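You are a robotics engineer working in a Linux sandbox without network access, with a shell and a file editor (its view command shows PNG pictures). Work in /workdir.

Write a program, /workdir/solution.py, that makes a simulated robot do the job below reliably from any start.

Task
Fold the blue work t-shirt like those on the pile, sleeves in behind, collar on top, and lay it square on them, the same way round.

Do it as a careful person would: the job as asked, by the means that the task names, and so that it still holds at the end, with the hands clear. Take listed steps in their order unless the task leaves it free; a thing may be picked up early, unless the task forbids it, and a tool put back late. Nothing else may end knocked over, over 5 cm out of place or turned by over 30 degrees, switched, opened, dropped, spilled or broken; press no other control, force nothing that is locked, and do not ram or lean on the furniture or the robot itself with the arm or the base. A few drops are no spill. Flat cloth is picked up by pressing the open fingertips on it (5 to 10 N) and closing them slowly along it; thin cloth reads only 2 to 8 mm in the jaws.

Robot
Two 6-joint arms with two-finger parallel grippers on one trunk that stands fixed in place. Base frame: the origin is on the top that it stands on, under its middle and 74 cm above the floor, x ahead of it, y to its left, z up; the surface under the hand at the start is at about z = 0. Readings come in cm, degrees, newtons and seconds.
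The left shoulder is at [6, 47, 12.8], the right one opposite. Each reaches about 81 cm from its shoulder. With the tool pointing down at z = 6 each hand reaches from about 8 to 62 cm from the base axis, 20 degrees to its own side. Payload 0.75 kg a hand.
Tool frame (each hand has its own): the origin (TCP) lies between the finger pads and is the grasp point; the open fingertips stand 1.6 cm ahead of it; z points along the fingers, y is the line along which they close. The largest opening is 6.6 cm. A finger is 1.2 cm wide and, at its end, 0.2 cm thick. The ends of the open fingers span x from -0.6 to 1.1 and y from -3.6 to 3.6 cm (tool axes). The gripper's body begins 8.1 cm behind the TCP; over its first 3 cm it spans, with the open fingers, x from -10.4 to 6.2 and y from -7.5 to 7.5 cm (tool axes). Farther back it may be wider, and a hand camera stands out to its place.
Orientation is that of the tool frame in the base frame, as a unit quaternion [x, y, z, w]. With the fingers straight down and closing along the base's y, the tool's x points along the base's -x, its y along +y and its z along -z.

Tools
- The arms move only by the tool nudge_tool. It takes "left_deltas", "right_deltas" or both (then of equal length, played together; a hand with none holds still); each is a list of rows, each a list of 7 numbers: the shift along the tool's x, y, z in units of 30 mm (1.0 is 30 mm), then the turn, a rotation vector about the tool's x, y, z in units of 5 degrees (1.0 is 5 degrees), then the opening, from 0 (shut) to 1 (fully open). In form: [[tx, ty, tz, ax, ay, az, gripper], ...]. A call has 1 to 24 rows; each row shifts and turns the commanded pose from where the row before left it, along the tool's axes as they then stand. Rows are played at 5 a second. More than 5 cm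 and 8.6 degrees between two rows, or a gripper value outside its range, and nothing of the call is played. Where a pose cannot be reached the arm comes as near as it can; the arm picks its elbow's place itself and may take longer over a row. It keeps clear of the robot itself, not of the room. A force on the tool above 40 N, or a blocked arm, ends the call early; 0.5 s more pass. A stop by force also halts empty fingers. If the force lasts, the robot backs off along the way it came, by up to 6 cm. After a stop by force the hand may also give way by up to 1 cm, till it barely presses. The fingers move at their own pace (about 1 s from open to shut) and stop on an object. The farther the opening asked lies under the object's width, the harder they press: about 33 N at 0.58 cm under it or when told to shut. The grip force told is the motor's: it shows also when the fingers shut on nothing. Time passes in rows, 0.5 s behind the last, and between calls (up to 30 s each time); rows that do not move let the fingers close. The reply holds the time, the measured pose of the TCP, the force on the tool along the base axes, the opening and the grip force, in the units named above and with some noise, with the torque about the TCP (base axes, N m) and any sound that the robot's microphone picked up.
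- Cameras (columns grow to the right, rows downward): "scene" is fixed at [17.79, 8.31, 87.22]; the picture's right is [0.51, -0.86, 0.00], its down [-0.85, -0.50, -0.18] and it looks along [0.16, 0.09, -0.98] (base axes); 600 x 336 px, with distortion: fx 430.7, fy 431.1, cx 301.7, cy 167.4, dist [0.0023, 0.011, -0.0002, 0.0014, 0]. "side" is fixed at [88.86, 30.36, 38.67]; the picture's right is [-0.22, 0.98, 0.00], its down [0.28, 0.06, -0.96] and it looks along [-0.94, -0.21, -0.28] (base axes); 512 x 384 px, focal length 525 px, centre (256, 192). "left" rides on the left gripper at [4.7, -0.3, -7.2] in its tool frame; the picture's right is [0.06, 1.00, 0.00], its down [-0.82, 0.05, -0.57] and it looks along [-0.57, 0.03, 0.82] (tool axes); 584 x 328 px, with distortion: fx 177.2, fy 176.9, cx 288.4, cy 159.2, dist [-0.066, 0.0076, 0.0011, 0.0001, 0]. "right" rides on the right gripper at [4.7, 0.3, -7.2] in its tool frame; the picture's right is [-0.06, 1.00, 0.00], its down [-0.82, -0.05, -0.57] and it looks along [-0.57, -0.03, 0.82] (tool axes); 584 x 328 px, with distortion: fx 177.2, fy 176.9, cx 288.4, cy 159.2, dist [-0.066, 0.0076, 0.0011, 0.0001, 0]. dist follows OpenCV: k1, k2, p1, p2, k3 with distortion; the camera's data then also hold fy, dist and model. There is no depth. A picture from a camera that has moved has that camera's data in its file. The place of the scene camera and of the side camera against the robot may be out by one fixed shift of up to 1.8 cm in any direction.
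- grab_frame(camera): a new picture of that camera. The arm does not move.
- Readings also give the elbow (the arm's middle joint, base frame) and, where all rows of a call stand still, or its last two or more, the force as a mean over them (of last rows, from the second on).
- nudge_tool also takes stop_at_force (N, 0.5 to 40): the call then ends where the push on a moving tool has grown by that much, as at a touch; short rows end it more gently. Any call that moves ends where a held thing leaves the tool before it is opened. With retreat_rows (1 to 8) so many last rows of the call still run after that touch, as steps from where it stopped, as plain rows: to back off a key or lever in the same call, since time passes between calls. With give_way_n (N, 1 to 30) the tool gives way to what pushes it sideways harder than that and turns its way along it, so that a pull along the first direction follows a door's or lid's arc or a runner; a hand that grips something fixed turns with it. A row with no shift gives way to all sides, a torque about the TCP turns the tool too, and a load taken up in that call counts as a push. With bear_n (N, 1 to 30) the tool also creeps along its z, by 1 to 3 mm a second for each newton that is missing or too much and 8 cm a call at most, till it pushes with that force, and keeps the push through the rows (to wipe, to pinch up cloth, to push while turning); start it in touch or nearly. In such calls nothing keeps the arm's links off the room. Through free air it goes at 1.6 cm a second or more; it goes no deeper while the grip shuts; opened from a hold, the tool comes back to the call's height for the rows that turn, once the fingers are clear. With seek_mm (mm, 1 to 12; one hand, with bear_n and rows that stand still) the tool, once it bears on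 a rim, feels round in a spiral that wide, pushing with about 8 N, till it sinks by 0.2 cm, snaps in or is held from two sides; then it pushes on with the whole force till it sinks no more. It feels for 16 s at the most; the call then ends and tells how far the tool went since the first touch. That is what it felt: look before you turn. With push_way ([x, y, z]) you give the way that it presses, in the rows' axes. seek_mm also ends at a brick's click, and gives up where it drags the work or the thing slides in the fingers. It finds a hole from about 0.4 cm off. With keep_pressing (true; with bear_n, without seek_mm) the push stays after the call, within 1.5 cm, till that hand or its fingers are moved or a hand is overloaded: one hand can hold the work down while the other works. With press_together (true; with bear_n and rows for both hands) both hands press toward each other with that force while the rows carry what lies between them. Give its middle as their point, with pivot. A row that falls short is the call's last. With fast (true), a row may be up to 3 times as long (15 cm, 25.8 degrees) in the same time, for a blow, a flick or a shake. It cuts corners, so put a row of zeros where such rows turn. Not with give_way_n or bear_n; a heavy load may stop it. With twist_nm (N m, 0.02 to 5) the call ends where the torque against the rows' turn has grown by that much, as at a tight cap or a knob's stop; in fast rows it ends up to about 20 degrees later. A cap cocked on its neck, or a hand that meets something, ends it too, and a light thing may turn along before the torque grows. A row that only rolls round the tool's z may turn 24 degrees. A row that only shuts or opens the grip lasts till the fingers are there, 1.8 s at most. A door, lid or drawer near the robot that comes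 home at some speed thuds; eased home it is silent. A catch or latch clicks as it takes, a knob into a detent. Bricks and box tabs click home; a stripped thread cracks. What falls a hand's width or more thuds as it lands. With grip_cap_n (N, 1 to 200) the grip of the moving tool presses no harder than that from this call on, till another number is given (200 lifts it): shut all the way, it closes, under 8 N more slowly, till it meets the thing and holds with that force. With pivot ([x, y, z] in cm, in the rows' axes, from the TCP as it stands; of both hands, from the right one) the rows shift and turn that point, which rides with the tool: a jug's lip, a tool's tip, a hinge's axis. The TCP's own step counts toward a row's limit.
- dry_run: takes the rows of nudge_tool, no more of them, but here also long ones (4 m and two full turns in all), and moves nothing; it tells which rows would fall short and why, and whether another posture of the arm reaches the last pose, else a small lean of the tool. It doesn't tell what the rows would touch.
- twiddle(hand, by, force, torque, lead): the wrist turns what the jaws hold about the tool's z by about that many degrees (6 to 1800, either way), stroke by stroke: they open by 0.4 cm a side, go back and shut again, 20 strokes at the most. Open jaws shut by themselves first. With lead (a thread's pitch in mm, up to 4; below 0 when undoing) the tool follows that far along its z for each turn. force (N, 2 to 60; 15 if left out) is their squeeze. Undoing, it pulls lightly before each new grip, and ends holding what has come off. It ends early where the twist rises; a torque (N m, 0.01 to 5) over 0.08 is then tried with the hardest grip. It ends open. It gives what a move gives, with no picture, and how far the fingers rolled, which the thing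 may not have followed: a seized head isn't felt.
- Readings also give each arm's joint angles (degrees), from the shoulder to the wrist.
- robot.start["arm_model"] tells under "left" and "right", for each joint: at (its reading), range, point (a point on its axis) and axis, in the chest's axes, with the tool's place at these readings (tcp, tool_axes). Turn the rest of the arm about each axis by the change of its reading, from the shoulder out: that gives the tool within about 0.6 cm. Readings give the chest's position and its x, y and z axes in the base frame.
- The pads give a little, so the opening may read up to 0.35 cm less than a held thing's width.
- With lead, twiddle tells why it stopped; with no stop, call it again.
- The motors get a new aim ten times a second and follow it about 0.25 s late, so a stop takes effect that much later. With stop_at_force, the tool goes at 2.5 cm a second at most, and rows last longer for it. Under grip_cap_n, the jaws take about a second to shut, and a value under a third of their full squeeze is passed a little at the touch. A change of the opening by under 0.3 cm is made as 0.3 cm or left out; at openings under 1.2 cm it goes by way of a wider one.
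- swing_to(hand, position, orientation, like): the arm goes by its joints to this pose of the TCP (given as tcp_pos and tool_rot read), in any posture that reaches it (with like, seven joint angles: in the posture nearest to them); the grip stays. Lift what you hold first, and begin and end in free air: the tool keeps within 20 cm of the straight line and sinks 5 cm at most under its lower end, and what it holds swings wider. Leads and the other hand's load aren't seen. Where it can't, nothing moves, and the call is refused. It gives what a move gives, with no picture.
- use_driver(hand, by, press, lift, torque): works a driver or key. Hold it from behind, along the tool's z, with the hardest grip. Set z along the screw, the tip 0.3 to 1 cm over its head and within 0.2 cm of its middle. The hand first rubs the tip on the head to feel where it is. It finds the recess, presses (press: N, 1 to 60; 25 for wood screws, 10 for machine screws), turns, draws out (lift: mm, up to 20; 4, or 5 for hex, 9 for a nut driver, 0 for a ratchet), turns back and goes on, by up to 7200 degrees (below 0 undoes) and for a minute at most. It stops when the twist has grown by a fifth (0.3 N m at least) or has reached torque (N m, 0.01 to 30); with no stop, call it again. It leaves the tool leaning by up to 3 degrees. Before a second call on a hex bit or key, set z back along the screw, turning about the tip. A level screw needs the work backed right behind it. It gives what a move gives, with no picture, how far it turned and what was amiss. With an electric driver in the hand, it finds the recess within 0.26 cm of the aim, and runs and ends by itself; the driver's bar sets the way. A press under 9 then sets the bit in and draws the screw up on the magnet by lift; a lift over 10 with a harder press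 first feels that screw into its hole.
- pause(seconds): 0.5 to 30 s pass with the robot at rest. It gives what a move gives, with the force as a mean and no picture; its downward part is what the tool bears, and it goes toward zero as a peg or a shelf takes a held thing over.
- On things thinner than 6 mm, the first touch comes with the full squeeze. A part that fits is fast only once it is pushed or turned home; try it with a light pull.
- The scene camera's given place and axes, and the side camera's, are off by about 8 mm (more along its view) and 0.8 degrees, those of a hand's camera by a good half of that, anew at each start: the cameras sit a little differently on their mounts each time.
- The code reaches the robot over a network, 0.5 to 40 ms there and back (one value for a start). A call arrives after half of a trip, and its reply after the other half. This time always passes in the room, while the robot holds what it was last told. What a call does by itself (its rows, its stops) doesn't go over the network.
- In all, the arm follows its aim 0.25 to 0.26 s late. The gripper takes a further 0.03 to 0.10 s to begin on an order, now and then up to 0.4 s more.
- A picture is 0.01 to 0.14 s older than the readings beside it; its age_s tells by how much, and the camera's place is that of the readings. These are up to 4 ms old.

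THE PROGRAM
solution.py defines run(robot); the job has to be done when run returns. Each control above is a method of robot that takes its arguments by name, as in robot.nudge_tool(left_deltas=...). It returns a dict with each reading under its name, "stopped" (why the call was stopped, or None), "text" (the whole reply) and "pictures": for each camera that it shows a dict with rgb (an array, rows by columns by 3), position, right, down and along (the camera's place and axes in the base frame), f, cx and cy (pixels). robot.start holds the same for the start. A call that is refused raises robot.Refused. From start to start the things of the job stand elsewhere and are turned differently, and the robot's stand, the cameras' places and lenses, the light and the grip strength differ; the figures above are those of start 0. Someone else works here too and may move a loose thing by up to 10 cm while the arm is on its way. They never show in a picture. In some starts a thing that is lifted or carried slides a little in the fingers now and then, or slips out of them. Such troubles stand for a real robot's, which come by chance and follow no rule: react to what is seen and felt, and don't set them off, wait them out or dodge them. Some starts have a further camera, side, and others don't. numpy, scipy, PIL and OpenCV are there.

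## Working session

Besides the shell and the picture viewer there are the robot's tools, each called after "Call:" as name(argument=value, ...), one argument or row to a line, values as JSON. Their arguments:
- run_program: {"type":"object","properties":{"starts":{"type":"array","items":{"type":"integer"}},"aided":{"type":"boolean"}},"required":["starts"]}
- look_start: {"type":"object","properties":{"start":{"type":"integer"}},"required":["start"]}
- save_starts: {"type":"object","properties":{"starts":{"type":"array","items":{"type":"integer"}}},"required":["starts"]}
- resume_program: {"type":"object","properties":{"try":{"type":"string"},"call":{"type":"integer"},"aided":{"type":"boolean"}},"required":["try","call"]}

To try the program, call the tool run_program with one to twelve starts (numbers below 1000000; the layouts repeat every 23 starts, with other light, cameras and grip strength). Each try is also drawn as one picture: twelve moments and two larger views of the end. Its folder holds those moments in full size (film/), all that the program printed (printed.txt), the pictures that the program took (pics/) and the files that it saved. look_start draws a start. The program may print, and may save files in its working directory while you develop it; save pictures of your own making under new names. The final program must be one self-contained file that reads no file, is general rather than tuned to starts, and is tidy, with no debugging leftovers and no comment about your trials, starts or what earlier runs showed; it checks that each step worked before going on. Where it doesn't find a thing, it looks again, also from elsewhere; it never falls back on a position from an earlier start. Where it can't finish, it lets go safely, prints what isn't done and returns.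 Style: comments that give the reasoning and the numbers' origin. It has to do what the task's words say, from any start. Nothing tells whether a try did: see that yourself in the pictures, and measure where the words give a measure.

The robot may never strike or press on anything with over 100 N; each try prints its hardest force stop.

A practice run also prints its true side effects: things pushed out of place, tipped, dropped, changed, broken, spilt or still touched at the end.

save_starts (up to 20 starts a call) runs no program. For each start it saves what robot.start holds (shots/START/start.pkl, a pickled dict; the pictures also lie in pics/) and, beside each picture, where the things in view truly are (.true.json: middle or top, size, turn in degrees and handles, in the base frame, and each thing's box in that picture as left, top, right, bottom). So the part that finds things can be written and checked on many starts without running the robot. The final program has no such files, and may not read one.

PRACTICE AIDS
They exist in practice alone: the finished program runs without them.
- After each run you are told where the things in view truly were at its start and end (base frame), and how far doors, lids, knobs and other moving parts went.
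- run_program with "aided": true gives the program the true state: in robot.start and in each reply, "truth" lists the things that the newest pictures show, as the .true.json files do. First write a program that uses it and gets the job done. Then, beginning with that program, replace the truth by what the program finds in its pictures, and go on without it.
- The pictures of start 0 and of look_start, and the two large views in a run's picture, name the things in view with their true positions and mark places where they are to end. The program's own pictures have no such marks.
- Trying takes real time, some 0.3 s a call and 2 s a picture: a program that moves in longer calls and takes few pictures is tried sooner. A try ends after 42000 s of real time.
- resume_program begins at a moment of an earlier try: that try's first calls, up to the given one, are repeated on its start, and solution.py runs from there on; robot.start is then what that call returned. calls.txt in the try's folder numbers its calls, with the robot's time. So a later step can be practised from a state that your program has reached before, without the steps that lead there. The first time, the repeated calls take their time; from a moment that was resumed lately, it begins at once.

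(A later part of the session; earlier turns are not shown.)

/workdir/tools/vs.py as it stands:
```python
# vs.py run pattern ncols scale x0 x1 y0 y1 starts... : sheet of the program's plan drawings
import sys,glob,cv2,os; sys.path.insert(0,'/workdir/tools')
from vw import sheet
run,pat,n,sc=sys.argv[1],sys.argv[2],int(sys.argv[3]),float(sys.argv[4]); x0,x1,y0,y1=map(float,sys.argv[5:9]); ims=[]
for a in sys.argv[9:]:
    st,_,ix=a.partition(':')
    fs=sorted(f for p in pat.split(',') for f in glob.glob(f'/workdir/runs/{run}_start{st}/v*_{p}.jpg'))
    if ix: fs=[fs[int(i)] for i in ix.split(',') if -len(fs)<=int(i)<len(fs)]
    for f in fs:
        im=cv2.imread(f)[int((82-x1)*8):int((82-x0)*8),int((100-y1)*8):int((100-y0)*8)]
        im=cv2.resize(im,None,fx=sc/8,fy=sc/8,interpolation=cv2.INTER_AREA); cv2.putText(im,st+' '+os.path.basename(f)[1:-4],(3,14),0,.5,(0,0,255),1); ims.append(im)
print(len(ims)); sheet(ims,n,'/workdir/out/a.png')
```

View /workdir/runs/016_start5/film.png

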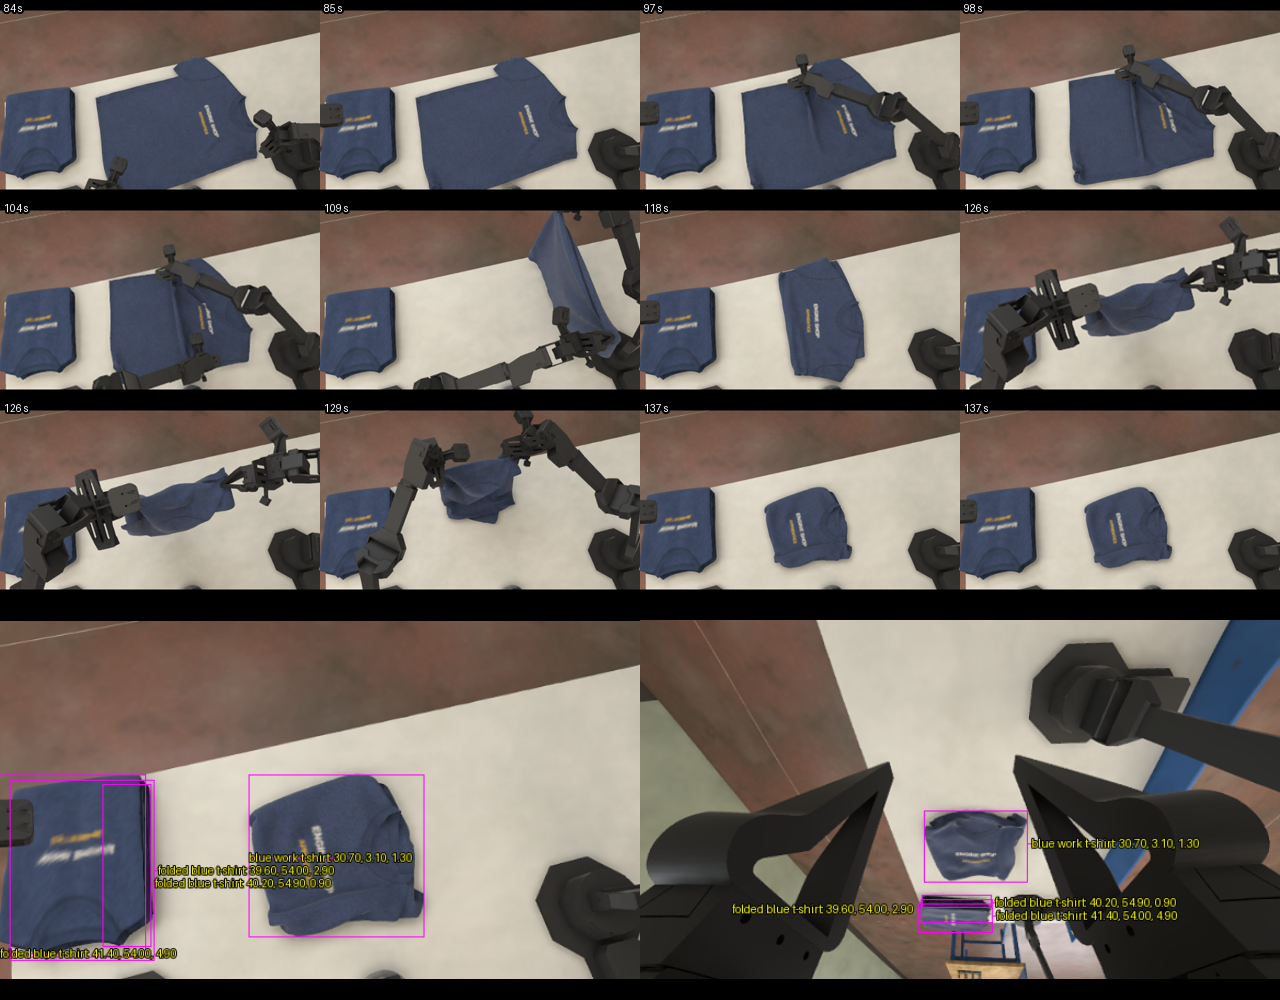

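```bash
cd /workdir; cat runs/016_start5/printed.txt | head; cat tools/vw.py; cat tools/ed.py; python3 tools/vs.py 016 laid,tuck,doubled,done 2 7 0 70 -45 45 5
```

```text
import json, numpy as np, cv2, glob
def load(f):
    p=json.load(open(f[:-4]+'.json')); p={k:(np.array(v) if isinstance(v,list) else v) for k,v in p.items()}
    p['rgb']=cv2.imread(f)[:,:,::-1].copy(); return p
def proj(p,P):
    R=np.array([p['right'],p['down'],p['along']]); q=(np.atleast_2d(P)-p['position'])@R.T
    x=q[:,0]/q[:,2];y=q[:,1]/q[:,2]; r=x*x+y*y
    d=p.get('dist',[0]*5); k=1+d[0]*r+d[1]*r*r
    o=np.c_[p['f']*x*k+p['cx'],p.get('fy',p['f'])*y*k+p['cy']]; o[(q[:,2]<1)|(r>6)]=-99
    return o
def plane(p,o,du,dv,nu,nv,s):
    g=np.mgrid[0:int(nv*s),0:int(nu*s)].astype(float)/s
    P=np.array(o)+g[1].reshape(-1,1)*du+g[0].reshape(-1,1)*dv
    px=proj(p,P).reshape(*g[0].shape,2).astype(np.float32)
    return cv2.remap(p['rgb'][:,:,::-1],px[...,0],px[...,1],cv2.INTER_CUBIC)
def top(p,x0=70,x1=0,y0=45,y1=-45,s=10,z=0.5,grid=10,gain=1.3):
    im=plane(p,[x0,y0,z],np.array([0,-1,0]),np.array([-1,0,0]),y0-y1,x0-x1,s)
    im=np.clip(im*gain,0,255).astype(np.uint8)
    if grid:
        for x in range(-30,90,grid):
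            for y in range(-100,101,grid): cv2.circle(im,(int((y0-y)*s),int((x0-x)*s)),3 if x*y==0 else 1,(0,0,255),-1)
    return im
def sheet(ims,n,fn):
    h=max(i.shape[0] for i in ims); w=max(i.shape[1] for i in ims)
    ims=[cv2.copyMakeBorder(x,0,h-x.shape[0],0,w-x.shape[1],0) for x in ims]
    while len(ims)%n: ims.append(ims[0]*0)
    cv2.imwrite(fn,np.vstack([np.hstack(ims[i:i+n]) for i in range(0,len(ims),n)]))
class Ed:
    def __init__(s,p): s.p=p; s.s=open(p).read()
    def rep(s,a,b):
        assert s.s.count(a)==1,(s.s.count(a),a); s.s=s.s.replace(a,b)
    def between(s,a,b,new):
        i=s.s.index(a); j=s.s.index(b,i); s.s=s.s[:i]+new+s.s[j:]
    def save(s): open(s.p,'w').write(s.s)
4
```

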